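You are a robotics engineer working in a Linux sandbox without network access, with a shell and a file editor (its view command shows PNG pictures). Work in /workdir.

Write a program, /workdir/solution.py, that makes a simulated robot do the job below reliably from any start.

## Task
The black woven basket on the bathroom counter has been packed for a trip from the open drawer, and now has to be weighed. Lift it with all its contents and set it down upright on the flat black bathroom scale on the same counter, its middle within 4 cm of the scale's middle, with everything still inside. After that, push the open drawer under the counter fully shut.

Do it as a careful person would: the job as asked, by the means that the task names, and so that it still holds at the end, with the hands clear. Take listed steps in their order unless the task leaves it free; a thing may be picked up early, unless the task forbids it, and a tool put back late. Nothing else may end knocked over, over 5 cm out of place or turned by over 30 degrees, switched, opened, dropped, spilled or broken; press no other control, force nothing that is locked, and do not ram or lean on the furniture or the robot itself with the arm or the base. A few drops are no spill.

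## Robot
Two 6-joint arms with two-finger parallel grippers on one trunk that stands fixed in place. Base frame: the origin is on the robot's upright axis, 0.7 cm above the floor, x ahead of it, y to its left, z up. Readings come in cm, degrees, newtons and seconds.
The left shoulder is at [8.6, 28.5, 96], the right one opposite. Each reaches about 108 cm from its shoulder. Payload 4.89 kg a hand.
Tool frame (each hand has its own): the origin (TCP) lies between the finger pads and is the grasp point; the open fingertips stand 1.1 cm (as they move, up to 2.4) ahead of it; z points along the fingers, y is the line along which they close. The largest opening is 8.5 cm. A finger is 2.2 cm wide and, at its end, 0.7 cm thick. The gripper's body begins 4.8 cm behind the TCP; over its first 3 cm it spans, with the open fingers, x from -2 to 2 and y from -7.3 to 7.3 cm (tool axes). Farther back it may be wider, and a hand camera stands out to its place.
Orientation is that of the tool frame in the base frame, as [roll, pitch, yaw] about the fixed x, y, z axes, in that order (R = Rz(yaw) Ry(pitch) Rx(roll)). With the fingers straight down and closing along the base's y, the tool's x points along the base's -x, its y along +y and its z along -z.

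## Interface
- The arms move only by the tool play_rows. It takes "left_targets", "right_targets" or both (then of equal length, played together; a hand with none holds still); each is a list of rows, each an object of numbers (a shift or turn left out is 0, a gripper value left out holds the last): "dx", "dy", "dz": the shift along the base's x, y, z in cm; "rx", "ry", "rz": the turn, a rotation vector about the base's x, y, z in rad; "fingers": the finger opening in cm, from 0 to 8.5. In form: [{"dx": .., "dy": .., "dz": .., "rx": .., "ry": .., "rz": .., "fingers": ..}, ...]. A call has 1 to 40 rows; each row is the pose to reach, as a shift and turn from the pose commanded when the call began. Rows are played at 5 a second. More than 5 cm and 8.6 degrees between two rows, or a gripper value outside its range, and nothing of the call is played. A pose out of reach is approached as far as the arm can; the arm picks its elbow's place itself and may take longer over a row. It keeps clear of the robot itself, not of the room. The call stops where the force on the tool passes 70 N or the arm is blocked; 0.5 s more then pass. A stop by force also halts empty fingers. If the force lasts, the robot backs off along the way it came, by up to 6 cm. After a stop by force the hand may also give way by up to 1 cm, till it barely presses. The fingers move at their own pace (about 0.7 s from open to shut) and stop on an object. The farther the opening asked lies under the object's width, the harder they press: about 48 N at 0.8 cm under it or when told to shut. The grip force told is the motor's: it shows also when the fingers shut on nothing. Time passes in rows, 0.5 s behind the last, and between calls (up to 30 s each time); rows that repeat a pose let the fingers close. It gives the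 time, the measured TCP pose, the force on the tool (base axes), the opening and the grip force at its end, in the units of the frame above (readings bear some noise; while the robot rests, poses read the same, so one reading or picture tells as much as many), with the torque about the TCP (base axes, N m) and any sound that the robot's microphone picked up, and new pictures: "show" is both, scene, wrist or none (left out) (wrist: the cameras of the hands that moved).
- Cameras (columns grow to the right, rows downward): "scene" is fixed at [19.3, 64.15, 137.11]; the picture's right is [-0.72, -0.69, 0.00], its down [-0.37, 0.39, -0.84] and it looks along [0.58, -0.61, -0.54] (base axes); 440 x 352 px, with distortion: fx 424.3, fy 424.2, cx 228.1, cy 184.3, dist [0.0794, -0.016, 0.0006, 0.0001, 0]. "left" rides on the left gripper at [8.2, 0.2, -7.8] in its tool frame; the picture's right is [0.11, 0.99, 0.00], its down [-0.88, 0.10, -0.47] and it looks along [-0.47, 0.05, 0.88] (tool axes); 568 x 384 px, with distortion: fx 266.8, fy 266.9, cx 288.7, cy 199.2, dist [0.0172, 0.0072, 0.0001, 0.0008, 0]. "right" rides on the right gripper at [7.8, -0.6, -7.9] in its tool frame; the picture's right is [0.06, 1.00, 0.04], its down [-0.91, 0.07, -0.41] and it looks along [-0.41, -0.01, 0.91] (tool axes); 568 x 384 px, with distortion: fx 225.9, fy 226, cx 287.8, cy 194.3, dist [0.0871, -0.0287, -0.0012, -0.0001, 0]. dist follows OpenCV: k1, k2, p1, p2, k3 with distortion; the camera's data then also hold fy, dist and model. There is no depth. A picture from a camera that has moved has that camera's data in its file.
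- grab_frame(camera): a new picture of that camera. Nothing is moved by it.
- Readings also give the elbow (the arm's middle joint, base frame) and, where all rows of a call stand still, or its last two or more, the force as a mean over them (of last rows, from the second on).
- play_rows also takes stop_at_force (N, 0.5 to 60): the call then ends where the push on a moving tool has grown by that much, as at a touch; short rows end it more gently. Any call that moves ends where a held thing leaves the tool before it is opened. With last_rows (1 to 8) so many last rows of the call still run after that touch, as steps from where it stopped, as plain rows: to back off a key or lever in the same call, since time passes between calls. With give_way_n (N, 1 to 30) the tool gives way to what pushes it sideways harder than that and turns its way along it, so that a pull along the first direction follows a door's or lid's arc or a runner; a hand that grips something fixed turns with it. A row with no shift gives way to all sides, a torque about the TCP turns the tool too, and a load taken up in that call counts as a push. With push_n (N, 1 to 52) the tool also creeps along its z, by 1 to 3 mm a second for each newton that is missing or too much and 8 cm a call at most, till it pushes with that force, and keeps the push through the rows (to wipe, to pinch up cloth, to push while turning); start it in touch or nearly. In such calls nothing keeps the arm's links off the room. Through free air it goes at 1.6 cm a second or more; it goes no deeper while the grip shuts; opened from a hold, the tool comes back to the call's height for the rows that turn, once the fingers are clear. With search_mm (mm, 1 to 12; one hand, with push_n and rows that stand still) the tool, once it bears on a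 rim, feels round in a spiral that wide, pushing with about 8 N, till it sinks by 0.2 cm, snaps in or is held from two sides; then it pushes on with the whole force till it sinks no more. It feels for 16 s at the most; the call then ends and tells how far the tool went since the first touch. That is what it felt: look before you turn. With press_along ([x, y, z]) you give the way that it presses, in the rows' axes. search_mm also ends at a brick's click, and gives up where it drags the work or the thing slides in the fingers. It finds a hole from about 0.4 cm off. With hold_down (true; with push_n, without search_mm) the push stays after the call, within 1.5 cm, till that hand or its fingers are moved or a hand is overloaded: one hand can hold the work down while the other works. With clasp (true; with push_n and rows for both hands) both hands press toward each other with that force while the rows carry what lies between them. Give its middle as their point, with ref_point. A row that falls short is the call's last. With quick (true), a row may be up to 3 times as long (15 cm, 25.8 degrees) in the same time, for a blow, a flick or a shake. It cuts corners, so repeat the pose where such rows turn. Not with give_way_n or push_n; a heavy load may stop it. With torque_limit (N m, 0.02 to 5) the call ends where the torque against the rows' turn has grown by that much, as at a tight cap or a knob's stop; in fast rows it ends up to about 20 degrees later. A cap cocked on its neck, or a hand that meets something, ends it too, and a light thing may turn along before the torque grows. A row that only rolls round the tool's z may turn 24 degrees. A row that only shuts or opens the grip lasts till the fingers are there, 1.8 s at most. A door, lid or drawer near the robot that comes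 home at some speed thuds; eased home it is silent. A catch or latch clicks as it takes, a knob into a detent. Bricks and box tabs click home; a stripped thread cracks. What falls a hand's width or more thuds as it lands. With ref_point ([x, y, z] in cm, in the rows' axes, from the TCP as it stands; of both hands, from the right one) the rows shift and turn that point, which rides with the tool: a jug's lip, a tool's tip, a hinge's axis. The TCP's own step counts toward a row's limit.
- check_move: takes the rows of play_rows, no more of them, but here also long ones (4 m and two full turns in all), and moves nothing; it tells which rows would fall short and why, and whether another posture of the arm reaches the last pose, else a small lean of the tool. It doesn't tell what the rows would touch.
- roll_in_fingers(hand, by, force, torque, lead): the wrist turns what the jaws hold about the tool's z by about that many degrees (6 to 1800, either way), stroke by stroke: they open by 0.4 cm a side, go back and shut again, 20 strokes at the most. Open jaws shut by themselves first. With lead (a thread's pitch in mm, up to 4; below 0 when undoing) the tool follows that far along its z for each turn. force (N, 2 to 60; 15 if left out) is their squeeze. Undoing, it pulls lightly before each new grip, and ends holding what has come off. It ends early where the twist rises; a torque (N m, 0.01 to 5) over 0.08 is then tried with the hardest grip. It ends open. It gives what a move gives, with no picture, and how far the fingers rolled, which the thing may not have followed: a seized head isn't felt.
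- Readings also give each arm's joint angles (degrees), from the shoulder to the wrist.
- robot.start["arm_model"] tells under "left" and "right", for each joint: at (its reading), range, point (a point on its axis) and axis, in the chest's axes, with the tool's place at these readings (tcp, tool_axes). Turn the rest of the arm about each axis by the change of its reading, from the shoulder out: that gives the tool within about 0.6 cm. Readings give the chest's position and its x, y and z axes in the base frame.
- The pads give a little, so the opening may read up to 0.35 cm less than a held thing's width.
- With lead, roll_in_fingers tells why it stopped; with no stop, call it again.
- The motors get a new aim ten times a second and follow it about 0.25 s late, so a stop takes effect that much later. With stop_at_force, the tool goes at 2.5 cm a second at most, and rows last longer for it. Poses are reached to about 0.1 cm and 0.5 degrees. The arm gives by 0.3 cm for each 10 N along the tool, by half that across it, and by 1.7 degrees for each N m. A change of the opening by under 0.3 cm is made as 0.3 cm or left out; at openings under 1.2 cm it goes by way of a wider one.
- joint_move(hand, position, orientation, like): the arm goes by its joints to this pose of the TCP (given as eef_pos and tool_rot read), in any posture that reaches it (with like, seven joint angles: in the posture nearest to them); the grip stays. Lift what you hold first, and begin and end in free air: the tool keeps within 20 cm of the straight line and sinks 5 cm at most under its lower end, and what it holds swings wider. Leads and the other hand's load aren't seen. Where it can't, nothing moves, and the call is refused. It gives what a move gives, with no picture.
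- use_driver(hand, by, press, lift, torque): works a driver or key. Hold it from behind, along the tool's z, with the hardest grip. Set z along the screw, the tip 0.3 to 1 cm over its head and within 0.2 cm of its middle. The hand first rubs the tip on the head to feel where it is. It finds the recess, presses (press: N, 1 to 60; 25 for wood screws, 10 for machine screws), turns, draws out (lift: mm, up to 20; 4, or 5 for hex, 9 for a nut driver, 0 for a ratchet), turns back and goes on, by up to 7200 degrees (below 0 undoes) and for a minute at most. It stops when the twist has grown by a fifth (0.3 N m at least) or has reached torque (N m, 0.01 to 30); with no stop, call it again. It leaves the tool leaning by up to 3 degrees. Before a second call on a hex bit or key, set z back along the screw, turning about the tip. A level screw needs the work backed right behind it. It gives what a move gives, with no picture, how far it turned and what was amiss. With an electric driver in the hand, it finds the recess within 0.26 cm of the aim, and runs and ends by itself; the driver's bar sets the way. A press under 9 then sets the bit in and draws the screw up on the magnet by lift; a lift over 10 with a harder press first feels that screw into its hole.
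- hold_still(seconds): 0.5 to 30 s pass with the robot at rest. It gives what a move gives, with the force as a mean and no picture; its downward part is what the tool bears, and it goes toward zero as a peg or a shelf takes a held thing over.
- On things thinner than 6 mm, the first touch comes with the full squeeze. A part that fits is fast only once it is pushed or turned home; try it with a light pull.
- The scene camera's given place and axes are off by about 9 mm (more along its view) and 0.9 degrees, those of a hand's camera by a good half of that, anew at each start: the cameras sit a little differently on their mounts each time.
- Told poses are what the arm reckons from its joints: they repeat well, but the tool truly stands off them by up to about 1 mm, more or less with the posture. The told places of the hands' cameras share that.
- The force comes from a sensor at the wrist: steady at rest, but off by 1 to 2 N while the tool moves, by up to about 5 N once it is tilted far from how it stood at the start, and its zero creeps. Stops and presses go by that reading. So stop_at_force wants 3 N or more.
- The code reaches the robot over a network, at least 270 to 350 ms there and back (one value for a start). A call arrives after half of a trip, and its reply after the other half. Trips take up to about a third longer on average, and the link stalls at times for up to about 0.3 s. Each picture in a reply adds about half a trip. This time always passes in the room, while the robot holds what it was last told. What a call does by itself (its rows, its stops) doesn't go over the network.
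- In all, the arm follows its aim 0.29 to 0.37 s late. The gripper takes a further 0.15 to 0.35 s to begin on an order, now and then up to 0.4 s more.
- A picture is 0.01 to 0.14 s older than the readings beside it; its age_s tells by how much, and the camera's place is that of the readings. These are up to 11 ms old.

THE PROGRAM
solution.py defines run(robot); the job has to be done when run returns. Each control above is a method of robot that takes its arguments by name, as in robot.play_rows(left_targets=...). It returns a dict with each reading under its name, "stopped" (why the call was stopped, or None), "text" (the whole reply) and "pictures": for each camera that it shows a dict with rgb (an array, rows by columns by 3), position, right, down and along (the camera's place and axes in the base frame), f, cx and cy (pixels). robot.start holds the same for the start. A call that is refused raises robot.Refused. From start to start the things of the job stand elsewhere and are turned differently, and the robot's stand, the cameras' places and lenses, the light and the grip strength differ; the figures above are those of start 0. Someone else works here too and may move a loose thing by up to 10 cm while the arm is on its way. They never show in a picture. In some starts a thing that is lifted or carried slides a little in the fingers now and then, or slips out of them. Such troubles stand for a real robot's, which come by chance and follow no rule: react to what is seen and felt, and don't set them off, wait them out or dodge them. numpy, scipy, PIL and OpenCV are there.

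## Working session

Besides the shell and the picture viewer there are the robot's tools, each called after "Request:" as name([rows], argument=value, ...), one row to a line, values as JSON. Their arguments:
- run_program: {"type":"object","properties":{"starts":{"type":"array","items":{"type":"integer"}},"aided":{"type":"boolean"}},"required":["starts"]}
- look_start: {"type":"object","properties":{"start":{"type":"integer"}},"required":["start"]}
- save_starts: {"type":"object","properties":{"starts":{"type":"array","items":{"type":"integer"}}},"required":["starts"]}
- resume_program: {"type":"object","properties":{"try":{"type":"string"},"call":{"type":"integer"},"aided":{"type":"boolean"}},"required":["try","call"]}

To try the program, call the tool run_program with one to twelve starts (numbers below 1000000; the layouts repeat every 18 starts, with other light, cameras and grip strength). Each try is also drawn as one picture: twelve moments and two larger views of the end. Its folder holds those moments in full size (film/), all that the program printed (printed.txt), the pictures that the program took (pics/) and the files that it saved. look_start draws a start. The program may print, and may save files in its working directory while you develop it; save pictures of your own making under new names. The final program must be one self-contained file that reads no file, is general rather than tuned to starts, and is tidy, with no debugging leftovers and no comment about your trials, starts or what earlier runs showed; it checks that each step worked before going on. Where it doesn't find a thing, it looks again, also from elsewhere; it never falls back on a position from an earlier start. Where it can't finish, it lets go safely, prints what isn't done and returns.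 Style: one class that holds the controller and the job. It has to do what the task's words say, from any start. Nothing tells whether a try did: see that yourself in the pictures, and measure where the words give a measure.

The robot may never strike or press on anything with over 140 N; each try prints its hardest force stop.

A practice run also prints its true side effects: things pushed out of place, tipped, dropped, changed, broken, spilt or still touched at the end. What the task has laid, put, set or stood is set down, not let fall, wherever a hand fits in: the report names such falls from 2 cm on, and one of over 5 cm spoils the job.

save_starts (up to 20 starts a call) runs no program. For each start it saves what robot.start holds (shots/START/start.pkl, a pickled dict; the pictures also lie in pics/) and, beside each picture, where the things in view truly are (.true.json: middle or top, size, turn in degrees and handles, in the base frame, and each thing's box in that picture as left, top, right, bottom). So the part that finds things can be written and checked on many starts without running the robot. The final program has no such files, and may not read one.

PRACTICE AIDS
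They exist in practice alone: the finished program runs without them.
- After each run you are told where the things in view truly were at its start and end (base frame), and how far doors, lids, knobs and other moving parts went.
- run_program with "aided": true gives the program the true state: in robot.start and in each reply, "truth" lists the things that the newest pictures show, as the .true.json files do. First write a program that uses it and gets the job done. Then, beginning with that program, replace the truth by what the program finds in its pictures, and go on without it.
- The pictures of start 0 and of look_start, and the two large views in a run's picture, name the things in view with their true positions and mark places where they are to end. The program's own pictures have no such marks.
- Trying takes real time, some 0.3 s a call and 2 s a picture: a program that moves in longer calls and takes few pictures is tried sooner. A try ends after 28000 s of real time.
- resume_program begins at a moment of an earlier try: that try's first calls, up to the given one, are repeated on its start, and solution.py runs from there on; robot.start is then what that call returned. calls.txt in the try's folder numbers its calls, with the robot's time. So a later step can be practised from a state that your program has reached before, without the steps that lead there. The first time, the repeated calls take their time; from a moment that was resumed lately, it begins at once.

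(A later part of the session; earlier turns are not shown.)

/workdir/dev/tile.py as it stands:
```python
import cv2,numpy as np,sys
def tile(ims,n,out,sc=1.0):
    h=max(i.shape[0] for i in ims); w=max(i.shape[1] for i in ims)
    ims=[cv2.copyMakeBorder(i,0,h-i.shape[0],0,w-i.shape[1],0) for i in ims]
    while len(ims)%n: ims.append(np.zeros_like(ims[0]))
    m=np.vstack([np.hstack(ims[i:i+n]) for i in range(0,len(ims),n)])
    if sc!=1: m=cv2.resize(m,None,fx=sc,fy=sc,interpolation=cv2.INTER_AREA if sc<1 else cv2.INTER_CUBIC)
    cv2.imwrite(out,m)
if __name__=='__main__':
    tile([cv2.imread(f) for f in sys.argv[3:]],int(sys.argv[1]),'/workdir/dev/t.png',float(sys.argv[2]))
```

Request:
run_program(starts=[108,109,110,111,112,114,115,117,118,119,120,121])

```text
start 108: the program ran to its end; ended at 120 s after 48 calls; force stops 0; side effects: none; picture: runs/012_start108/film.png
truly, at the start (base frame, cm): black woven basket middle [76.2, -14.6, 85.7], turned -176.0 degrees; bathroom scale pan top [79.2, 25.0, 81.4], turned -81.0 degrees; top far right counter drawer middle [74.9, 20.5, 59.5], slid to 9.73 (shut 0.0, open 37.0); vapor rub box middle [75.6, -21.1, 88.8], turned -168.0 degrees; blotting papers box middle [75.6, -9.8, 85.9], turned -90.0 degrees; hairbrush middle [78.7, -9.6, 88.9], turned 88.0 degrees; heat patches box middle [75.9, -10.7, 82.0], turned -86.0 degrees; cotton balls box middle [76.7, -21.0, 83.0], turned -176.0 degrees; room spray can middle [74.1, -36.8, 90.7], turned -90.0 degrees; body mist can middle [83.1, -36.2, 89.7], turned -105.0 degrees; scent refill can middle [96.3, -31.5, 90.2], turned -100.0 degrees; basin stopper middle [96.4, -8.7, 80.4], turned -134.0 degrees; bathroom scale middle [77.5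, 24.7, 80.3], turned -81.0 degrees; tanning mousse can middle [75.7, -52.0, 88.9], turned -115.0 degrees
truly, at the end (base frame, cm): black woven basket middle [78.7, 24.7, 88.0], turned -172.0 degrees; top far right counter drawer middle [84.6, 21.2, 59.5], slid to -0.0 (shut 0.0, open 37.0); bathroom scale middle [77.5, 24.7, 80.3], turned -81.0 degrees; vapor rub box middle [78.6, 18.3, 91.2], turned -164.0 degrees; cotton balls box middle [79.8, 18.4, 85.3], turned -172.0 degrees; heat patches box middle [78.4, 28.6, 84.4], turned -82.0 degrees; blotting papers box middle [78.1, 29.6, 88.2], turned -86.0 degrees; hairbrush middle [81.3, 29.9, 91.3], turned 91.0 degrees; room spray can middle [74.1, -36.8, 90.7], turned -90.0 degrees; pin tin lid middle [82.5, 31.1, 55.9], turned to -0.0 degrees (shut 0.0, open 110.0); tanning mousse can middle [75.7, -52.0, 88.9], turned -115.0 degrees; nail brush middle [85.8, 22.1, 55.9], turned -113.0 degrees
truly, parts that move: top far right counter drawer slides from 0 (shut) to 370 (open) mm: 97.3 at the start, 0 to 97.3 on the way, -0 at the end; soap dispenser pump slides from 0 (shut) to 13 (open) mm: -0 at the start, -0 to -0 on the way, -0 at the end; left arm of the red reading glasses turns from 0 (shut) to 80 (open) degrees: -0 at the start, -0 to -0 on the way, -0 at the end; right arm of the red reading glasses turns from 0 (shut) to 80 (open) degrees: 0 at the start, 0 to 0 on the way, 0 at the end; pin tin lid turns from 0 (shut) to 110 (open) degrees: -0 at the start, -0 to -0 on the way, -0 at the end; pin tin lid turns from 0 (shut) to 110 (open) degrees: -0 at the start, -0 to -0 on the way, -0 at the end; middle far right counter drawer slides from 0 (shut) to 370 (open) mm: 0 at the start, 0 to 0 on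 the way, 0 at the end; pin tin lid turns from 0 (shut) to 110 (open) degrees: -0 at the start, -0 to -0 on the way, -0 at the end
The basket stands on the scale and the drawer is shut.

start 109: the program ran to its end; ended at 136 s after 48 calls; force stops 0; side effects: none; picture: runs/012_start109/film.png
truly, at the start (base frame, cm): black woven basket middle [76.4, -28.1, 83.5], turned 169.0 degrees; bathroom scale pan top [89.2, 23.4, 79.4], turned -103.0 degrees; top far right counter drawer middle [79.0, 4.8, 58.4], slid to 9.3 (shut 0.0, open 35.3); tanning mousse can middle [70.7, -64.0, 86.6], turned -123.0 degrees; room spray can middle [71.0, -49.4, 88.3], turned -98.0 degrees; bathroom scale middle [87.5, 23.8, 78.3], turned -103.0 degrees
truly, at the end (base frame, cm): black woven basket middle [87.2, 23.5, 85.7], turned 166.0 degrees; top far right counter drawer middle [88.3, 4.3, 58.4], slid to 0.0 (shut 0.0, open 35.3); vapor rub box middle [84.5, 17.8, 88.7], turned 174.0 degrees; cotton balls box middle [85.6, 17.6, 83.1], turned 166.0 degrees; bathroom scale middle [87.5, 23.8, 78.3], turned -103.0 degrees; heat patches box middle [88.2, 27.1, 82.2], turned -104.0 degrees; blotting papers box middle [88.2, 28.0, 85.9], turned -108.0 degrees; room spray can middle [71.0, -49.4, 88.3], turned -98.0 degrees; nail brush middle [87.3, 5.1, 55.1], turned -95.0 degrees; pumice stone middle [86.0, -5.0, 55.1], turned -95.0 degrees; hairbrush middle [91.1, 27.2, 88.8], turned 70.0 degrees; pin tin lid middle [87.5, 13.9, 55.0], turned to -0.0 degrees (shut 0.0, open 110.0); body mist can middle [79.7, -49.9, 87.3], turned -113.0 degrees
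truly, parts that move: top far right counter drawer slides from 0 (shut) to 353 (open) mm: 93 at the start, -0 to 93 on the way, 0 at the end; soap dispenser pump slides from 0 (shut) to 12 (open) mm: -0 at the start, -0 to -0 on the way, -0 at the end; left arm of the red reading glasses turns from 0 (shut) to 80 (open) degrees: 0 at the start, 0 to 0 on the way, 0 at the end; right arm of the red reading glasses turns from 0 (shut) to 80 (open) degrees: 0 at the start, 0 to 0 on the way, 0 at the end; pin tin lid turns from 0 (shut) to 110 (open) degrees: -0 at the start, -0 to -0 on the way, -0 at the end; top right counter drawer slides from 0 (shut) to 353 (open) mm: 0 at the start, 0 to 0 on the way, 0 at the end; ultrasonic cleaner start button slides from 0 (shut) to 3 (open) mm: -0 at the start, -0 to -0 on the way, -0 at the end; pin tin lid turns from 0 (shut) to 110 (open) degrees: -0 at the start, -0 to -0 on the way, -0 at the end
The basket stands on the scale and the drawer is shut.

start 110: the program ran to its end; ended at 121 s after 45 calls; force stops 0; side effects: none; picture: runs/012_start110/film.png
truly, at the start (base frame, cm): black woven basket middle [76.0, -17.3, 91.4], turned -176.0 degrees; bathroom scale pan top [82.3, 21.5, 86.9], turned -88.0 degrees; top far right counter drawer middle [76.0, 19.0, 63.7], slid to 10.28 (shut 0.0, open 39.1); blotting papers box middle [75.5, -12.2, 91.7], turned -90.0 degrees; hairbrush middle [78.8, -12.1, 94.8], turned 88.0 degrees; vapor rub box middle [75.3, -24.2, 94.7], turned -168.0 degrees; heat patches box middle [75.7, -13.2, 87.6], turned -86.0 degrees; cotton balls box middle [76.5, -24.1, 88.6], turned -176.0 degrees; room spray can middle [72.4, -41.4, 96.7], turned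 -93.0 degrees; bathroom scale middle [80.5, 21.4, 85.7], turned -88.0 degrees; body mist can middle [81.9, -41.1, 95.7], turned -108.0 degrees
truly, at the end (base frame, cm): black woven basket middle [80.8, 21.3, 93.9], turned -179.0 degrees; top far right counter drawer middle [86.3, 19.4, 63.7], slid to -0.0 (shut 0.0, open 39.1); bathroom scale middle [80.5, 21.4, 85.7], turned -88.0 degrees; cotton balls box middle [81.0, 14.5, 91.0], turned -179.0 degrees; vapor rub box middle [79.8, 14.5, 97.2], turned -171.0 degrees; heat patches box middle [80.7, 25.4, 90.0], turned -89.0 degrees; blotting papers box middle [80.5, 26.5, 94.1], turned -93.0 degrees; room spray can middle [72.4, -41.4, 96.7], turned -93.0 degrees; hairbrush middle [83.8, 26.4, 97.3], turned 85.0 degrees; tanning mousse can middle [73.5, -57.5, 94.8], turned -118.0 degrees; body mist can middle [81.9, -41.1, 95.7], turned -108.0 degrees; left arm of the red reading glasses middle [78.3, -50.6, 86.8], turned to 0.0 degrees (shut 0.0, open 80.0)
truly, parts that move: top far right counter drawer slides from 0 (shut) to 391 (open) mm: 102.8 at the start, -0 to 102.8 on the way, -0 at the end; soap dispenser pump slides from 0 (shut) to 13 (open) mm: -0 at the start, -0 to -0 on the way, -0 at the end; left arm of the red reading glasses turns from 0 (shut) to 80 (open) degrees: 0 at the start, 0 to 0 on the way, 0 at the end; right arm of the red reading glasses turns from 0 (shut) to 80 (open) degrees: 0 at the start, 0 to 0 on the way, 0 at the end; pin tin lid turns from 0 (shut) to 110 (open) degrees: -0 at the start, -0 to -0 on the way, -0 at the end; middle far right counter drawer slides from 0 (shut) to 391 (open) mm: 0 at the start, 0 to 0 on the way, 0 at the end
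The basket stands on the scale and the drawer is shut.

start 111: the program ran to its end; ended at 130 s after 53 calls; force stops 0; side effects: none; picture: runs/012_start111/film.png
truly, at the start (base frame, cm): black woven basket middle [73.2, -16.0, 82.9], turned -177.0 degrees; bathroom scale pan top [78.8, 20.7, 78.7], turned -88.0 degrees; top far right counter drawer middle [72.7, 16.9, 57.5], slid to 9.43 (shut 0.0, open 35.8); vapor rub box middle [72.4, -22.2, 85.9], turned -169.0 degrees; hairbrush middle [75.8, -11.2, 86.0], turned 87.0 degrees; blotting papers box middle [72.7, -11.3, 83.1], turned -91.0 degrees; heat patches box middle [73.0, -12.2, 79.3], turned -87.0 degrees; cotton balls box middle [73.5, -22.2, 80.3], turned -177.0 degrees; room spray can middle [70.1, -38.6, 87.7], turned -92.0 degrees; body mist can middle [78.9, -38.2, 86.8], turned -107.0 degrees; bathroom scale middle [77.1, 20.6, 77.6], turned -88.0 degrees; scent refill can middle [91.8, -34.1, 87.2], turned -102.0 degrees; soap dispenser pump middle [101.8, -9.1, 91.4], slid to -0.0 (shut 0.0, open 1.2); left arm of the red reading glasses middle [75.6, -47.0, 78.6], turned to 0.0 degrees (shut 0.0, open 80.0); jewelry dish middle [91.0, 59.9, 77.1], turned -180.0 degrees; ultrasonic cleaner start button middle [101.5, 50.3, 81.4], slid to -0.0 (shut 0.0, open 0.3)
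truly, at the end (base frame, cm): black woven basket middle [75.7, 20.9, 85.1], turned -178.0 degrees; top far right counter drawer middle [82.1, 17.3, 57.5], slid to -0.0 (shut 0.0, open 35.8); vapor rub box middle [74.7, 14.6, 88.2], turned -170.0 degrees; cotton balls box middle [75.8, 14.6, 82.5], turned -178.0 degrees; heat patches box middle [75.5, 24.6, 81.6], turned -88.0 degrees; blotting papers box middle [75.3, 25.6, 85.3], turned -92.0 degrees; bathroom scale middle [77.1, 20.6, 77.6], turned -88.0 degrees; hairbrush middle [78.4, 25.6, 88.3], turned 86.0 degrees; room spray can middle [70.1, -38.6, 87.7], turned -92.0 degrees; nail brush middle [81.1, 18.0, 54.0], turned -89.0 degrees; pin tin lid middle [80.3, 27.0, 54.0], turned to -0.0 degrees (shut 0.0, open 110.0); pumice stone middle [82.3, 7.0, 54.0], turned -79.0 degrees; tanning mousse can middle [71.2, -53.3, 86.0], turned -117.0 degrees; body mist can middle [78.9, -38.2, 86.8], turned -107.0 degrees
truly, parts that move: top far right counter drawer slides from 0 (shut) to 358 (open) mm: 94.3 at the start, -0 to 94.3 on the way, -0 at the end; soap dispenser pump slides from 0 (shut) to 12 (open) mm: -0 at the start, -0 to -0 on the way, -0 at the end; left arm of the red reading glasses turns from 0 (shut) to 80 (open) degrees: 0 at the start, 0 to 0 on the way, 0 at the end; ultrasonic cleaner start button slides from 0 (shut) to 3 (open) mm: -0 at the start, -0 to -0 on the way, -0 at the end; right arm of the red reading glasses turns from 0 (shut) to 80 (open) degrees: 0 at the start, 0 to 0 on the way, 0 at the end; pin tin lid turns from 0 (shut) to 110 (open) degrees: -0 at the start, -0 to -0 on the way, -0 at the end; pin tin lid turns from 0 (shut) to 110 (open) degrees: -0 at the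 start, -0 to -0 on the way, -0 at the end; pin tin lid turns from 0 (shut) to 110 (open) degrees: -0 at the start, -0 to -0 on the way, -0 at the end
The basket stands on the scale and the drawer is shut.

start 112: the program ran to its end; ended at 199 s after 74 calls; force stops 0; side effects: none; picture: runs/012_start112/film.png
truly, at the start (base frame, cm): black woven basket middle [73.9, -8.2, 92.1], turned -173.0 degrees; bathroom scale pan top [81.3, 28.3, 87.6], turned -82.0 degrees; top far right counter drawer middle [72.5, 27.9, 64.3], slid to 10.32 (shut 0.0, open 39.2); blotting papers box middle [73.0, -3.1, 92.3], turned -87.0 degrees; vapor rub box middle [73.5, -15.1, 95.4], turned -165.0 degrees; hairbrush middle [76.3, -2.8, 95.5], turned 91.0 degrees; heat patches box middle [73.4, -4.1, 88.2], turned -83.0 degrees; cotton balls box middle [74.7, -15.0, 89.2], turned -173.0 degrees; room spray can middle [72.2, -32.9, 97.4], turned -90.0 degrees
truly, at the end (base frame, cm): black woven basket middle [87.4, 28.6, 94.5], turned -170.0 degrees; top far right counter drawer middle [70.8, 27.7, 64.3], slid to 12.01 (shut 0.0, open 39.2); blotting papers box middle [86.3, 33.6, 94.8], turned -84.0 degrees; vapor rub box middle [87.3, 21.6, 97.9], turned -162.0 degrees; bathroom scale middle [79.4, 28.0, 86.3], turned -82.0 degrees; hairbrush middle [89.5, 34.1, 98.0], turned 94.0 degrees; room spray can middle [72.2, -32.9, 97.4], turned -90.0 degrees; heat patches box middle [86.7, 32.6, 90.7], turned -80.0 degrees; tanning mousse can middle [74.1, -48.9, 95.5], turned -115.0 degrees; cotton balls box middle [88.5, 21.8, 91.7], turned -170.0 degrees; body mist can middle [81.7, -32.1, 96.4], turned -105.0 degrees; left arm of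 the red reading glasses middle [78.6, -41.8, 87.5], turned to 0.0 degrees (shut 0.0, open 80.0)
truly, parts that move: top far right counter drawer slides from 0 (shut) to 392 (open) mm: 103.2 at the start, 94.6 to 120.2 on the way, 120.1 at the end; soap dispenser pump slides from 0 (shut) to 13 (open) mm: -0 at the start, -0 to -0 on the way, -0 at the end; left arm of the red reading glasses turns from 0 (shut) to 80 (open) degrees: 0 at the start, 0 to 0 on the way, 0 at the end; right arm of the red reading glasses turns from 0 (shut) to 80 (open) degrees: 0 at the start, 0 to 0 on the way, 0 at the end; pin tin lid turns from 0 (shut) to 110 (open) degrees: -0 at the start, -0 to -0 on the way, -0 at the end; middle far right counter drawer slides from 0 (shut) to 392 (open) mm: 0 at the start, 0 to 0 on the way, 0 at the end
Not done: the drawer is not shut (the drawer would not go home).

start 114: the program ran to its end; ended at 132 s after 48 calls; force stops 0; side effects: red hairbrush was pushed out of place; picture: runs/012_start114/film.png
truly, at the start (base frame, cm): black woven basket middle [74.2, -17.8, 81.3], turned -180.0 degrees; bathroom scale pan top [84.7, 33.8, 77.3], turned -83.0 degrees; top far right counter drawer middle [75.4, 14.7, 56.4], slid to 9.26 (shut 0.0, open 35.2); vapor rub box middle [73.2, -23.9, 84.3], turned -172.0 degrees; bathroom scale middle [83.0, 33.6, 76.2], turned -83.0 degrees; blotting papers box middle [74.0, -13.2, 81.5], turned -94.0 degrees; hairbrush middle [77.0, -13.2, 84.4], turned 84.0 degrees; room spray can middle [71.9, -39.7, 86.1], turned -93.0 degrees; cotton balls box middle [74.3, -23.9, 78.7], turned -180.0 degrees; heat patches box middle [74.2, -14.1, 77.8], turned -90.0 degrees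; body mist can middle [80.5, -39.5, 85.1], turned -108.0 degrees
truly, at the end (base frame, cm): black woven basket middle [83.4, 33.3, 83.5], turned -176.0 degrees; top far right counter drawer middle [84.6, 15.0, 56.4], slid to -0.0 (shut 0.0, open 35.2); vapor rub box middle [82.7, 26.4, 86.5], turned -173.0 degrees; cotton balls box middle [83.8, 26.4, 81.0], turned -180.0 degrees; bathroom scale middle [83.0, 33.6, 76.2], turned -83.0 degrees; heat patches box middle [83.4, 36.7, 80.0], turned -88.0 degrees; blotting papers box middle [83.2, 37.6, 83.7], turned -92.0 degrees; basin stopper middle [88.7, -4.5, 76.2], turned -121.0 degrees; nail brush middle [83.6, 15.6, 53.0], turned -90.0 degrees; pin tin lid middle [83.0, 24.4, 53.0], turned to -0.0 degrees (shut 0.0, open 110.0); room spray can middle [71.9, -39.7, 86.1], turned -93.0 degrees; pumice stone middle [84.1, 4.8, 53.0], turned -78.0 degrees; hairbrush middle [87.3, 36.7, 86.6], turned 79.0 degrees
truly, parts that move: top far right counter drawer slides from 0 (shut) to 352 (open) mm: 92.6 at the start, -0 to 92.6 on the way, -0 at the end; left arm of the red reading glasses turns from 0 (shut) to 80 (open) degrees: 0 at the start, 0 to 0 on the way, 0 at the end; right arm of the red reading glasses turns from 0 (shut) to 80 (open) degrees: 0 at the start, 0 to 0 on the way, 0 at the end; top right counter drawer slides from 0 (shut) to 352 (open) mm: 0 at the start, 0 to 0 on the way, 0 at the end; ultrasonic cleaner start button slides from 0 (shut) to 3 (open) mm: -0 at the start, -0 to -0 on the way, -0 at the end; soap dispenser pump slides from 0 (shut) to 12 (open) mm: -0 at the start, -0 to -0 on the way, -0 at the end; pin tin lid turns from 0 (shut) to 110 (open) degrees: -0 at the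 start, -0 to -0 on the way, -0 at the end; pin tin lid turns from 0 (shut) to 110 (open) degrees: -0 at the start, -0 to -0 on the way, -0 at the end
The basket stands on the scale and the drawer is shut.

start 115: the program ran to its end; ended at 123 s after 44 calls; force stops 0; side effects: none; picture: runs/012_start115/film.png
truly, at the start (base frame, cm): black woven basket middle [82.7, -9.6, 90.2], turned -177.0 degrees; bathroom scale pan top [95.0, 29.9, 85.7], turned -97.0 degrees; top far right counter drawer middle [80.9, 26.1, 62.6], slid to 10.26 (shut 0.0, open 39.0); vapor rub box middle [81.8, -16.4, 93.5], turned -169.0 degrees; blotting papers box middle [82.3, -4.5, 90.5], turned -91.0 degrees
truly, at the end (base frame, cm): black woven basket middle [93.8, 30.1, 92.7], turned 173.0 degrees; top far right counter drawer middle [91.1, 27.0, 62.6], slid to -0.0 (shut 0.0, open 39.0); vapor rub box middle [91.8, 23.5, 96.0], turned -179.0 degrees; cotton balls box middle [93.0, 23.4, 89.8], turned 173.0 degrees; bathroom scale middle [93.2, 30.1, 84.5], turned -97.0 degrees; heat patches box middle [94.3, 34.2, 88.8], turned -97.0 degrees; blotting papers box middle [94.2, 35.2, 92.9], turned -101.0 degrees; room spray can middle [80.4, -34.3, 95.5], turned -90.0 degrees; nail brush middle [89.9, 27.7, 58.9], turned -87.0 degrees; tanning mousse can middle [82.3, -50.3, 93.6], turned -115.0 degrees; hairbrush middle [97.5, 34.7, 96.1], turned 77.0 degrees; pin tin lid middle [88.7, 37.4, 58.8], turned to -0.0 degrees (shut 0.0, open 110.0); pumice stone middle [90.8, 15.7, 58.9], turned -68.0 degrees
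truly, parts that move: top far right counter drawer slides from 0 (shut) to 390 (open) mm: 102.6 at the start, -0 to 102.6 on the way, -0 at the end; left arm of the red reading glasses turns from 0 (shut) to 80 (open) degrees: 0 at the start, 0 to 0 on the way, 0 at the end; right arm of the red reading glasses turns from 0 (shut) to 80 (open) degrees: 0 at the start, 0 to 0 on the way, 0 at the end; pin tin lid turns from 0 (shut) to 110 (open) degrees: -0 at the start, -0 to -0 on the way, -0 at the end; soap dispenser pump slides from 0 (shut) to 13 (open) mm: -0 at the start, -0 to -0 on the way, -0 at the end; pin tin lid turns from 0 (shut) to 110 (open) degrees: -0 at the start, -0 to -0 on the way, -0 at the end; pin tin lid turns from 0 (shut) to 110 (open) degrees: -0 at the start, -0 to -0 on the way, -0 at the end; middle far right counter drawer slides from 0 (shut) to 390 (open) mm: 0 at the start, 0 to 0 on the way, 0 at the end
The basket stands on the scale and the drawer is shut.

start 117: the program ran to its end; ended at 124 s after 44 calls; force stops 0; side effects: none; picture: runs/012_start117/film.png
truly, at the start (base frame, cm): black woven basket middle [74.4, -29.6, 92.4], turned 178.0 degrees; bathroom scale pan top [90.0, 14.2, 87.8], turned -115.0 degrees; top far right counter drawer middle [79.7, 7.7, 64.2], slid to 10.47 (shut 0.0, open 39.8); hairbrush middle [77.8, -24.6, 95.9], turned 82.0 degrees; blotting papers box middle [74.4, -24.3, 92.7], turned -96.0 degrees; vapor rub box middle [72.9, -36.4, 95.8], turned -174.0 degrees; heat patches box middle [74.6, -25.4, 88.5], turned -92.0 degrees; cotton balls box middle [74.1, -36.5, 89.5], turned 178.0 degrees; room spray can middle [68.1, -52.8, 97.8], turned -100.0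 degrees; body mist can middle [77.8, -53.9, 96.7], turned -115.0 degrees; basin stopper middle [94.3, -26.2, 86.7], turned -152.0 degrees
truly, at the end (base frame, cm): black woven basket middle [89.8, 14.4, 94.9], turned 154.0 degrees; top far right counter drawer middle [90.1, 6.7, 64.2], slid to -0.0 (shut 0.0, open 39.8); cotton balls box middle [86.8, 8.1, 92.0], turned 154.0 degrees; vapor rub box middle [85.6, 8.7, 98.3], turned 162.0 degrees; room spray can middle [68.1, -52.8, 97.8], turned -100.0 degrees; bathroom scale middle [88.3, 15.0, 86.6], turned -115.0 degrees; heat patches box middle [91.6, 18.1, 91.0], turned -116.0 degrees; body mist can middle [77.8, -53.9, 96.7], turned -115.0 degrees; blotting papers box middle [91.9, 19.2, 95.2], turned -120.0 degrees; tanning mousse can middle [67.0, -69.2, 95.9], turned -125.0 degrees; hairbrush middle [94.9, 17.6, 98.4], turned 58.0 degrees; nail brush middle [89.0, 7.6, 60.4], turned -98.0 degrees; left arm of the red reading glasses middle [72.8, -63.0, 87.7], turned to 0.0 degrees (shut 0.0, open 80.0); pin tin lid middle [89.7, 17.6, 60.4], turned to -0.0 degrees (shut 0.0, open 110.0)
truly, parts that move: top far right counter drawer slides from 0 (shut) to 398 (open) mm: 104.7 at the start, 0 to 105 on the way, -0 at the end; soap dispenser pump slides from 0 (shut) to 14 (open) mm: -0 at the start, -0 to -0 on the way, -0 at the end; left arm of the red reading glasses turns from 0 (shut) to 80 (open) degrees: 0 at the start, 0 to 0 on the way, 0 at the end; right arm of the red reading glasses turns from 0 (shut) to 80 (open) degrees: 0 at the start, 0 to 0 on the way, 0 at the end; ultrasonic cleaner start button slides from 0 (shut) to 4 (open) mm: -0 at the start, -0 to -0 on the way, -0 at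 the end; pin tin lid turns from 0 (shut) to 110 (open) degrees: -0 at the start, -0 to -0 on the way, -0 at the end; pin tin lid turns from 0 (shut) to 110 (open) degrees: -0 at the start, -0 to -0 on the way, -0 at the end; middle far right counter drawer slides from 0 (shut) to 398 (open) mm: 0 at the start, 0 to 0 on the way, 0 at the end
The basket stands on the scale and the drawer is shut.

start 118: the program ran to its end; ended at 135 s after 48 calls; force stops 0; side effects: none; picture: runs/012_start118/film.png
truly, at the start (base frame, cm): black woven basket middle [72.3, -21.9, 85.5], turned -179.0 degrees; bathroom scale pan top [80.6, 30.6, 81.3], turned -102.0 degrees; top far right counter drawer middle [72.4, 12.9, 59.5], slid to 9.67 (shut 0.0, open 36.8); vapor rub box middle [71.3, -28.3, 88.6], turned -171.0 degrees; blotting papers box middle [72.0, -17.0, 85.7], turned -93.0 degrees; hairbrush middle [75.1, -17.1, 88.7], turned 85.0 degrees; heat patches box middle [72.2, -18.0, 81.9], turned -89.0 degrees; cotton balls box middle [72.4, -28.2, 82.8], turned -179.0 degrees; room spray can middle [69.1, -44.0, 90.5], turned -93.0 degrees; bathroom scale middle [78.9, 30.9, 80.1], turned -102.0 degrees; body mist can middle [78.1, -43.8, 89.5], turned -108.0 degrees
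truly, at the end (base frame, cm): black woven basket middle [79.7, 30.6, 87.8], turned 168.0 degrees; top far right counter drawer middle [82.1, 13.2, 59.5], slid to 0.0 (shut 0.0, open 36.8); vapor rub box middle [77.2, 24.6, 91.0], turned 176.0 degrees; cotton balls box middle [78.4, 24.3, 85.2], turned 168.0 degrees; bathroom scale middle [78.9, 30.9, 80.1], turned -102.0 degrees; room spray can middle [69.1, -44.0, 90.5], turned -93.0 degrees; heat patches box middle [80.5, 34.4, 84.2], turned -102.0 degrees; blotting papers box middle [80.5, 35.3, 88.1], turned -106.0 degrees; body mist can middle [78.1, -43.8, 89.5], turned -108.0 degrees; nail brush middle [81.0, 13.9, 56.0], turned -90.0 degrees; tanning mousse can middle [70.2, -59.1, 88.7], turned -118.0 degrees; pumice stone middle [80.5, 3.4, 56.0], turned -90.0 degrees; hairbrush middle [83.6, 34.6, 91.1], turned 72.0 degrees; pin tin lid middle [80.3, 23.1, 55.9], turned to -0.0 degrees (shut 0.0, open 110.0)
truly, parts that move: top far right counter drawer slides from 0 (shut) to 368 (open) mm: 96.7 at the start, -0 to 96.7 on the way, 0 at the end; soap dispenser pump slides from 0 (shut) to 13 (open) mm: -0 at the start, -0 to -0 on the way, -0 at the end; left arm of the red reading glasses turns from 0 (shut) to 80 (open) degrees: 0 at the start, 0 to 0 on the way, 0 at the end; right arm of the red reading glasses turns from 0 (shut) to 80 (open) degrees: 0 at the start, 0 to 0 on the way, 0 at the end; ultrasonic cleaner start button slides from 0 (shut) to 3 (open) mm: -0 at the start, -0 to -0 on the way, -0 at the end; top right counter drawer slides from 0 (shut) to 368 (open) mm: 0 at the start, 0 to 0 on the way, 0 at the end; pin tin lid turns from 0 (shut) to 110 (open) degrees: -0 at the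 start, -0 to -0 on the way, -0 at the end; pin tin lid turns from 0 (shut) to 110 (open) degrees: -0 at the start, -0 to -0 on the way, -0 at the end
The basket stands on the scale and the drawer is shut.

start 119: the program ran to its end; ended at 199 s after 74 calls; force stops 0; side effects: none; picture: runs/012_start119/film.png
truly, at the start (base frame, cm): black woven basket middle [68.4, -27.0, 81.3], turned 176.0 degrees; bathroom scale pan top [79.6, 14.2, 77.3], turned -93.0 degrees; top far right counter drawer middle [71.3, 6.2, 56.5], slid to 9.21 (shut 0.0, open 35.0); hairbrush middle [71.5, -22.7, 84.4], turned 80.0 degrees; blotting papers box middle [68.6, -22.4, 81.5], turned -98.0 degrees; vapor rub box middle [66.9, -33.0, 84.3], turned -176.0 degrees; heat patches box middle [68.7, -23.3, 77.8], turned -94.0 degrees; cotton balls box middle [68.0, -33.1, 78.7], turned 176.0 degrees; room spray can middle [63.3, -47.4, 86.0], turned -98.0 degrees; bathroom scale middle [77.9, 14.3, 76.2], turned -93.0 degrees; body mist can middle [71.9, -48.0, 85.1], turned -113.0 degrees; scent refill can middle [84.8, -45.2, 85.6], turned -108.0 degrees; basin stopper middle [90.8, -14.7, 76.3], turned -148.0 degrees; soap dispenser pump middle [98.6, -13.9, 89.6], slid to -0.0 (shut 0.0, open 1.2)
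truly, at the end (base frame, cm): black woven basket middle [83.7, 15.4, 83.5], turned -164.0 degrees; bathroom scale pan top [79.6, 14.2, 77.3], turned -93.0 degrees; top far right counter drawer middle [71.3, 6.2, 56.5], slid to 9.21 (shut 0.0, open 35.0); vapor rub box middle [84.1, 9.2, 86.5], turned -156.0 degrees; blotting papers box middle [82.2, 19.8, 83.7], turned -78.0 degrees; bathroom scale middle [77.9, 14.3, 76.2], turned -93.0 degrees; hairbrush middle [85.0, 20.5, 86.6], turned 100.0 degrees; cotton balls box middle [85.2, 9.5, 80.9], turned -164.0 degrees; heat patches box middle [82.7, 19.0, 80.0], turned -74.0 degrees; room spray can middle [63.3, -47.4, 86.0], turned -98.0 degrees; body mist can middle [71.9, -48.0, 85.1], turned -113.0 degrees
truly, parts that move: top far right counter drawer slides from 0 (shut) to 350 (open) mm: 92.1 at the start, 92.1 to 92.1 on the way, 92.1 at the end; soap dispenser pump slides from 0 (shut) to 12 (open) mm: -0 at the start, -0 to -0 on the way, -0 at the end; left arm of the red reading glasses turns from 0 (shut) to 80 (open) degrees: 0 at the start, 0 to 0 on the way, 0 at the end; right arm of the red reading glasses turns from 0 (shut) to 80 (open) degrees: 0 at the start, 0 to 0 on the way, 0 at the end; pin tin lid turns from 0 (shut) to 110 (open) degrees: -0 at the start, -0 to -0 on the way, -0 at the end; pin tin lid turns from 0 (shut) to 110 (open) degrees: -0 at the start, -0 to -0 on the way, -0 at the end; pin tin lid turns from 0 (shut) to 110 (open) degrees: -0 at the start, -0 to -0 on the way, -0 at the end
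Not done: the drawer is not shut (the drawer would not go home).

start 120: the program ran to its end; ended at 157 s after 63 calls; force stops 0; side effects: none; picture: runs/012_start120/film.png
truly, at the start (base frame, cm): black woven basket middle [77.0, -13.9, 86.2], turned -178.0 degrees; bathroom scale pan top [87.2, 20.2, 81.9], turned -89.0 degrees; top far right counter drawer middle [78.6, 19.9, 59.9], slid to 9.75 (shut 0.0, open 37.0); vapor rub box middle [76.1, -20.4, 89.3], turned -170.0 degrees; room spray can middle [74.3, -37.3, 91.2], turned -94.0 degrees; blotting papers box middle [76.6, -9.1, 86.4], turned -92.0 degrees; hairbrush middle [79.7, -9.0, 89.4], turned 86.0 degrees; cotton balls box middle [77.2, -20.3, 83.5], turned -178.0 degrees; heat patches box middle [76.8, -10.0, 82.5], turned -88.0 degrees; body mist can middle [83.4, -37.2, 90.2], turned -109.0 degrees
truly, at the end (base frame, cm): black woven basket middle [86.5, 20.3, 88.5], turned -179.0 degrees; top far right counter drawer middle [88.4, 20.1, 59.9], slid to 0.0 (shut 0.0, open 37.0); bathroom scale middle [85.5, 20.1, 80.7], turned -89.0 degrees; heat patches box middle [86.5, 24.2, 84.8], turned -89.0 degrees; vapor rub box middle [85.5, 13.8, 91.7], turned -171.0 degrees; blotting papers box middle [86.3, 25.2, 88.7], turned -93.0 degrees; cotton balls box middle [86.7, 13.9, 85.8], turned -179.0 degrees; hairbrush middle [89.5, 24.9, 91.8], turned 85.0 degrees; room spray can middle [74.3, -37.3, 91.2], turned -94.0 degrees; tanning mousse can middle [75.1, -52.5, 89.4], turned -119.0 degrees; body mist can middle [83.4, -37.2, 90.2], turned -109.0 degrees
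truly, parts that move: top far right counter drawer slides from 0 (shut) to 370 (open) mm: 97.5 at the start, -0 to 97.5 on the way, 0 at the end; left arm of the red reading glasses turns from 0 (shut) to 80 (open) degrees: 0 at the start, 0 to 0 on the way, 0 at the end; right arm of the red reading glasses turns from 0 (shut) to 80 (open) degrees: 0 at the start, 0 to 0 on the way, 0 at the end; soap dispenser pump slides from 0 (shut) to 13 (open) mm: -0 at the start, -0 to -0 on the way, -0 at the end; pin tin lid turns from 0 (shut) to 110 (open) degrees: -0 at the start, -0 to -0 on the way, -0 at the end; pin tin lid turns from 0 (shut) to 110 (open) degrees: -0 at the start, -0 to -0 on the way, -0 at the end; pin tin lid turns from 0 (shut) to 110 (open) degrees: -0 at the start, -0 to -0 on the way, -0 at the end; pin tin lid turns from 0 (shut) to 110 (open) degrees: -0 at the start, -0 to -0 on the way, -0 at the end
The basket stands on the scale and the drawer is shut.

start 121: the program ran to its end; ended at 125 s after 45 calls; force stops 0; side effects: none; picture: runs/012_start121/film.png
truly, at the start (base frame, cm): black woven basket middle [75.9, -18.9, 95.5], turned -180.0 degrees; bathroom scale pan top [82.3, 23.6, 90.9], turned -86.0 degrees; top far right counter drawer middle [76.4, 20.3, 66.8], slid to 10.66 (shut 0.0, open 40.5); tanning mousse can middle [74.3, -59.1, 99.1], turned -118.0 degrees; room spray can middle [73.1, -42.4, 101.0], turned -93.0 degrees
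truly, at the end (base frame, cm): black woven basket middle [80.8, 23.3, 98.1], turned -177.0 degrees; top far right counter drawer middle [87.1, 20.7, 66.8], slid to 0.0 (shut 0.0, open 40.5); bathroom scale middle [80.4, 23.5, 89.6], turned -86.0 degrees; cotton balls box middle [81.2, 16.3, 95.1], turned -177.0 degrees; vapor rub box middle [80.0, 16.2, 101.5], turned -169.0 degrees; heat patches box middle [80.7, 27.6, 94.1], turned -87.0 degrees; blotting papers box middle [80.4, 28.6, 98.3], turned -91.0 degrees; room spray can middle [73.1, -42.4, 101.0], turned -93.0 degrees; hairbrush middle [83.8, 28.7, 101.7], turned 87.0 degrees; tanning mousse can middle [74.3, -59.1, 99.1], turned -118.0 degrees; body mist can middle [83.0, -42.1, 99.9], turned -108.0 degrees; left arm of the red reading glasses middle [79.2, -52.0, 90.8], turned to 0.0 degrees (shut 0.0, open 80.0)
truly, parts that move: top far right counter drawer slides from 0 (shut) to 405 (open) mm: 106.6 at the start, -0 to 106.6 on the way, 0 at the end; left arm of the red reading glasses turns from 0 (shut) to 80 (open) degrees: 0 at the start, 0 to 0 on the way, 0 at the end; soap dispenser pump slides from 0 (shut) to 14 (open) mm: -0 at the start, -0 to -0 on the way, -0 at the end; right arm of the red reading glasses turns from 0 (shut) to 80 (open) degrees: 0 at the start, 0 to 0 on the way, 0 at the end; pin tin lid turns from 0 (shut) to 110 (open) degrees: -0 at the start, -0 to -0 on the way, -0 at the end; pin tin lid turns from 0 (shut) to 110 (open) degrees: -0 at the start, -0 to -0 on the way, -0 at the end; pin tin lid turns from 0 (shut) to 110 (open) degrees: -0 at the start, -0 to -0 on the way, -0 at the end; pin tin lid turns from 0 (shut) to 110 (open) degrees: -0 at the start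, -0 to -0 on the way, -0 at the end
The basket stands on the scale and the drawer is shut.
```

```bash
cd /workdir && for s in 112 119; do echo == $s; sed -n '/release_basket/,$p' runs/012_start$s/log.txt | cut -c1-260 | head -17; done; python3 dev/tile.py 4 0.9 runs/012_start112/film/0[4567]* runs/012_start119/film/0[4567]*
```

```text
== 112
24 release_basket 60.4 [69.51, 26.15, 97.98] [-1.5, -0.1, 1.0] [0.04, -0.15, 0.08] 2.65 0.0  
25 release_basket 65.9 [67.18, 25.62, 108.49] [-0.9, -0.5, 0.4] [0.07, -0.11, 0.06] 2.65 0.0  
26 inspect_basket 67.8 [70.69, 34.12, 122.92] [-1.8, -1.1, 1.6] [0.22, -0.22, 0.21] 8.46 0.1  
  LOC basket 1 [79.23, 27.89, 88.02, -0.78, 0.34, 7.6, 1.06] sight 0.88 share 0.91 score 0.51 
28 view_drawer 72.2 [55.96, 22.9, 113.18] [-0.8, 1.2, 0.4] [-0.17, -0.12, 0.06] 8.46 0.1  
30 view_drawer 74.6 [38.9, 23.07, 108.21] [-0.2, 0.7, 0.1] [-0.09, -0.02, 0.0] 8.46 0.1  
  LOC drawer 2 [57.02, 26.99, 81.54, 0.0, 0.0, 5.32, 1.06] sight 0.95 share 1.00 score 1.02 
  OPEN 10.42 (/k 9.80) handle [53.1, 26.62, 68.79]
32 grip_handle 78.2 [44.13, 25.04, 93.38] [-1.2, -1.3, 0.5] [0.11, -0.07, 0.22] 5.5 0.0   left hand out of reach, approached as far as the arm can: row 10 (row 10: the arm would meet the robot's body; short by 0.5 cm and 2.0 degrees)
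33 grip_handle 79.3 [44.15, 25.05, 93.36] [-1.2, -1.2, 0.6] [0.1, -0.06, 0.2] 5.5 0.0   left hand out of reach, approached as far as the arm can: row 1 (row 1: the arm would meet the robot's body; short by 4.2 cm and 0.0 degrees)
34 grip_handle 91.0 [53.47, 26.63, 68.83] [-4.8, -1.0, 2.8] [0.11, -0.11, 0.22] 5.5 0.2  
35 grip_handle 93.1 [53.55, 26.66, 68.81] [-1.3, -1.0, 1.4] [0.09, 0.01, 0.19] 3.2 0.1  
36 grip_handle 95.7 [53.65, 26.59, 68.91] [-0.5, -0.8, 2.5] [0.12, 0.03, 0.25] 2.22 0.8  stopped in row 4 (left hand): the held thing left the tool
37 grip_handle 98.0 [53.66, 26.58, 68.94] [-0.7, -1.5, 1.3] [-0.42, 0.05, 0.91] 1.87 33.3  
38 grip_handle 100.1 [53.66, 26.62, 68.93] [-3.3, -1.5, 0.4] [-1.38, -0.38, 0.87] 1.68 69.1  
39 release_handle 102.2 [53.6, 26.61, 68.96] [-3.2, -2.4, -0.1] [0.11, -0.05, 0.16] 3.98 0.1  
40 release_handle 103.9 [48.91, 27.41, 69.13] [0.2, -1.7, 6.6] [0.0, -0.17, 0.23] 4.06 3.1   left hand out of reach, approached as far as the arm can: row 4 (row 4: the arm would meet the robot's body; short by 0.9 cm and 0.0 degrees)
== 119
24 release_basket 64.8 [69.42, 13.83, 86.63] [1.7, 0.5, 0.7] [-0.03, 0.28, -0.1] 2.65 0.1  
25 release_basket 70.3 [67.0, 13.81, 97.25] [1.6, 0.5, -0.5] [-0.09, 0.25, -0.08] 2.58 0.0  
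26 inspect_basket 72.3 [69.5, 19.91, 111.57] [1.4, 0.4, 0.5] [-0.02, 0.25, -0.1] 8.47 0.0  
  LOC basket 1 [78.33, 13.9, 76.75, 0.34, 1.7, -3.67, 0.94] sight 0.93 share 0.86 score 0.49 
28 view_drawer 76.9 [54.93, 8.99, 103.57] [0.5, -0.1, -0.5] [0.03, 0.1, -0.03] 8.47 0.0  
30 view_drawer 79.4 [37.87, 9.06, 98.65] [1.1, -0.6, 0.3] [0.08, 0.18, -0.01] 8.47 0.0  
  LOC drawer 2 [57.44, 7.36, 71.34, -0.0, -0.0, -2.37, 0.94] sight 0.94 share 1.00 score 1.00 
  OPEN 9.25 (/k 9.80) handle [53.95, 7.5, 60.01]
32 grip_handle 83.8 [46.54, 7.88, 79.81] [-0.5, -0.1, -3.7] [-0.06, -0.4, 0.12] 5.47 0.1   left hand out of reach, approached as far as the arm can: row 13 (row 13: the arm would meet the robot's body; short by 2.0 cm and 9.0 degrees)
33 grip_handle 84.9 [46.54, 7.87, 79.8] [-0.6, -0.1, -3.2] [-0.04, -0.34, 0.12] 5.47 0.2   left hand out of reach, approached as far as the arm can: row 1 (row 1: the arm would meet the robot's body; short by 4.0 cm and 0.0 degrees)
34 grip_handle 86.1 [46.55, 7.89, 79.7] [-0.3, -0.5, -3.0] [-0.01, -0.3, 0.17] 5.47 0.1   left hand out of reach, approached as far as the arm can: row 1 (row 1: the arm would meet the robot's body; short by 0.5 cm and 0.0 degrees)
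35 grip_handle 88.4 [46.55, 7.89, 79.7] [-0.2, -0.5, -3.0] [-0.01, -0.29, 0.15] 3.16 0.0  
36 grip_handle 90.6 [46.55, 7.89, 79.7] [-0.2, -0.6, -2.9] [0.0, -0.27, 0.17] 2.18 0.0  
37 grip_handle 92.8 [46.55, 7.89, 79.7] [-0.5, -1.1, -2.8] [0.03, -0.29, 0.24] 1.36 0.3  
38 grip_handle 94.9 [46.55, 7.89, 79.7] [-0.1, -0.6, -2.9] [0.0, -0.27, 0.16] 0.0 74.1  
39 release_handle 97.1 [46.55, 7.89, 79.7] [-0.1, -0.1, -2.8] [-0.04, -0.26, 0.11] 4.01 0.1  
40 release_handle 98.2 [46.55, 7.89, 79.7] [-0.1, -0.8, -3.3] [0.0, -0.33, 0.19] 4.01 0.0   left hand out of reach, approached as far as the arm can: row 1 (row 1: the arm would meet the robot's body; short by 1.4 cm and 0.0 degrees)
```

View /workdir/dev/t.png

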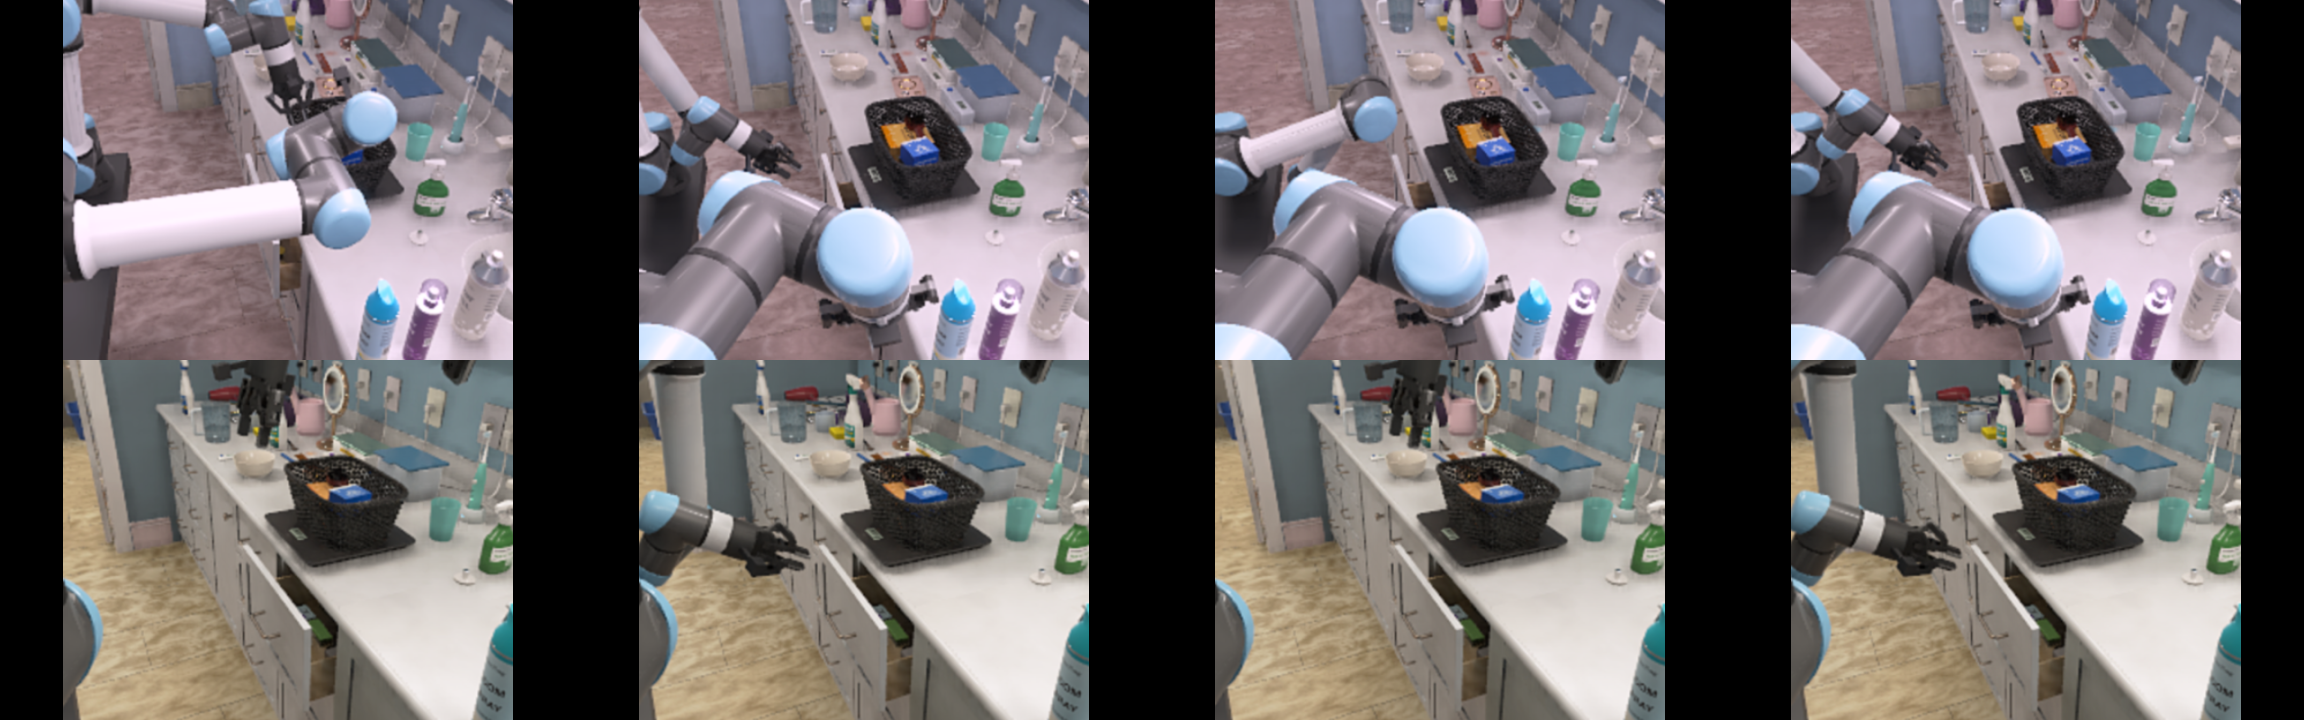

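```bash
cd /workdir && cat > dev/rec.py <<'EOF'
import pickle,sys,cv2,numpy as np
sys.path.insert(0,'/workdir/dev')
from tile import tile
def rec(d): return pickle.load(open(f'/workdir/runs/{d}/rec.pkl','rb'))
if __name__=='__main__':
    ims=[]
    for a in sys.argv[3:]:
        d,ix=a.split(':'); R=rec(d)
        for i in ix.split(','):
            n,k,r=R[int(i)]; im=r['pictures'][k['camera']]['rgb'][:,:,::-1].copy(); cv2.putText(im,f'{d[9:]}:{i}',(5,25),0,0.9,(0,0,255),2); ims.append(im)
    tile(ims,int(sys.argv[1]),'/workdir/dev/t.png',float(sys.argv[2]))
EOF
ls runs/012_start112/film runs/012_start119/film | tr '\n' ' '; grep -n "view_drawer" runs/012_start11[29]/log.txt | cut -c1-110; python3 dev/rec.py 4 0.7 012_start112:27,29,31,43 012_start119:27,29,31,43
```

```text
runs/012_start112/film: 00_0s.png 01_15s.png 02_28s.png 03_50s.png 04_66s.png 05_78s.png 06_104s.png 07_117s.png 08_134s.png 09_148s.png 10_176s.png 11_199s.png  runs/012_start119/film: 00_0s.png 01_17s.png 02_30s.png 03_61s.png 04_77s.png 05_91s.png 06_104s.png 07_118s.png 08_132s.png 09_158s.png 10_183s.png 11_199s.png runs/012_start112/log.txt:25:28 view_drawer 72.2 [55.96, 22.9, 113.18] [-0.8, 1.2, 0.4] [-0.17, -0.12, 0.06] 8
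runs/012_start112/log.txt:26:30 view_drawer 74.6 [38.9, 23.07, 108.21] [-0.2, 0.7, 0.1] [-0.09, -0.02, 0.0] 8.
runs/012_start112/log.txt:39:42 view_drawer 108.7 [55.89, 22.92, 112.99] [-0.1, 1.2, 0.8] [-0.17, -0.05, 0.07]
runs/012_start112/log.txt:40:44 view_drawer 111.1 [38.94, 22.98, 108.18] [-0.8, -0.8, 0.7] [0.11, -0.1, 0.02] 
runs/012_start112/log.txt:53:56 view_drawer 133.6 [55.94, 22.89, 113.12] [-0.3, 1.4, -0.3] [-0.23, -0.04, 0.07
runs/012_start112/log.txt:54:58 view_drawer 136.0 [38.96, 23.04, 108.23] [-0.6, 0.3, 0.1] [-0.05, -0.07, 0.01]
runs/012_start119/log.txt:25:28 view_drawer 76.9 [54.93, 8.99, 103.57] [0.5, -0.1, -0.5] [0.03, 0.1, -0.03] 8.
runs/012_start119/log.txt:26:30 view_drawer 79.4 [37.87, 9.06, 98.65] [1.1, -0.6, 0.3] [0.08, 0.18, -0.01] 8.4
runs/012_start119/log.txt:39:42 view_drawer 104.2 [54.85, 8.96, 103.58] [0.9, -0.5, -0.4] [0.06, 0.12, -0.01] 
runs/012_start119/log.txt:40:44 view_drawer 106.7 [37.9, 9.07, 98.61] [1.5, 0.0, 0.4] [0.01, 0.21, -0.02] 8.53
runs/012_start119/log.txt:53:56 view_drawer 131.9 [54.85, 8.99, 103.58] [0.9, -0.1, -1.5] [0.02, 0.18, -0.03] 
runs/012_start119/log.txt:54:58 view_drawer 134.4 [37.91, 9.07, 98.63] [0.5, -0.1, -0.1] [0.02, 0.08, 0.01] 8.
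```

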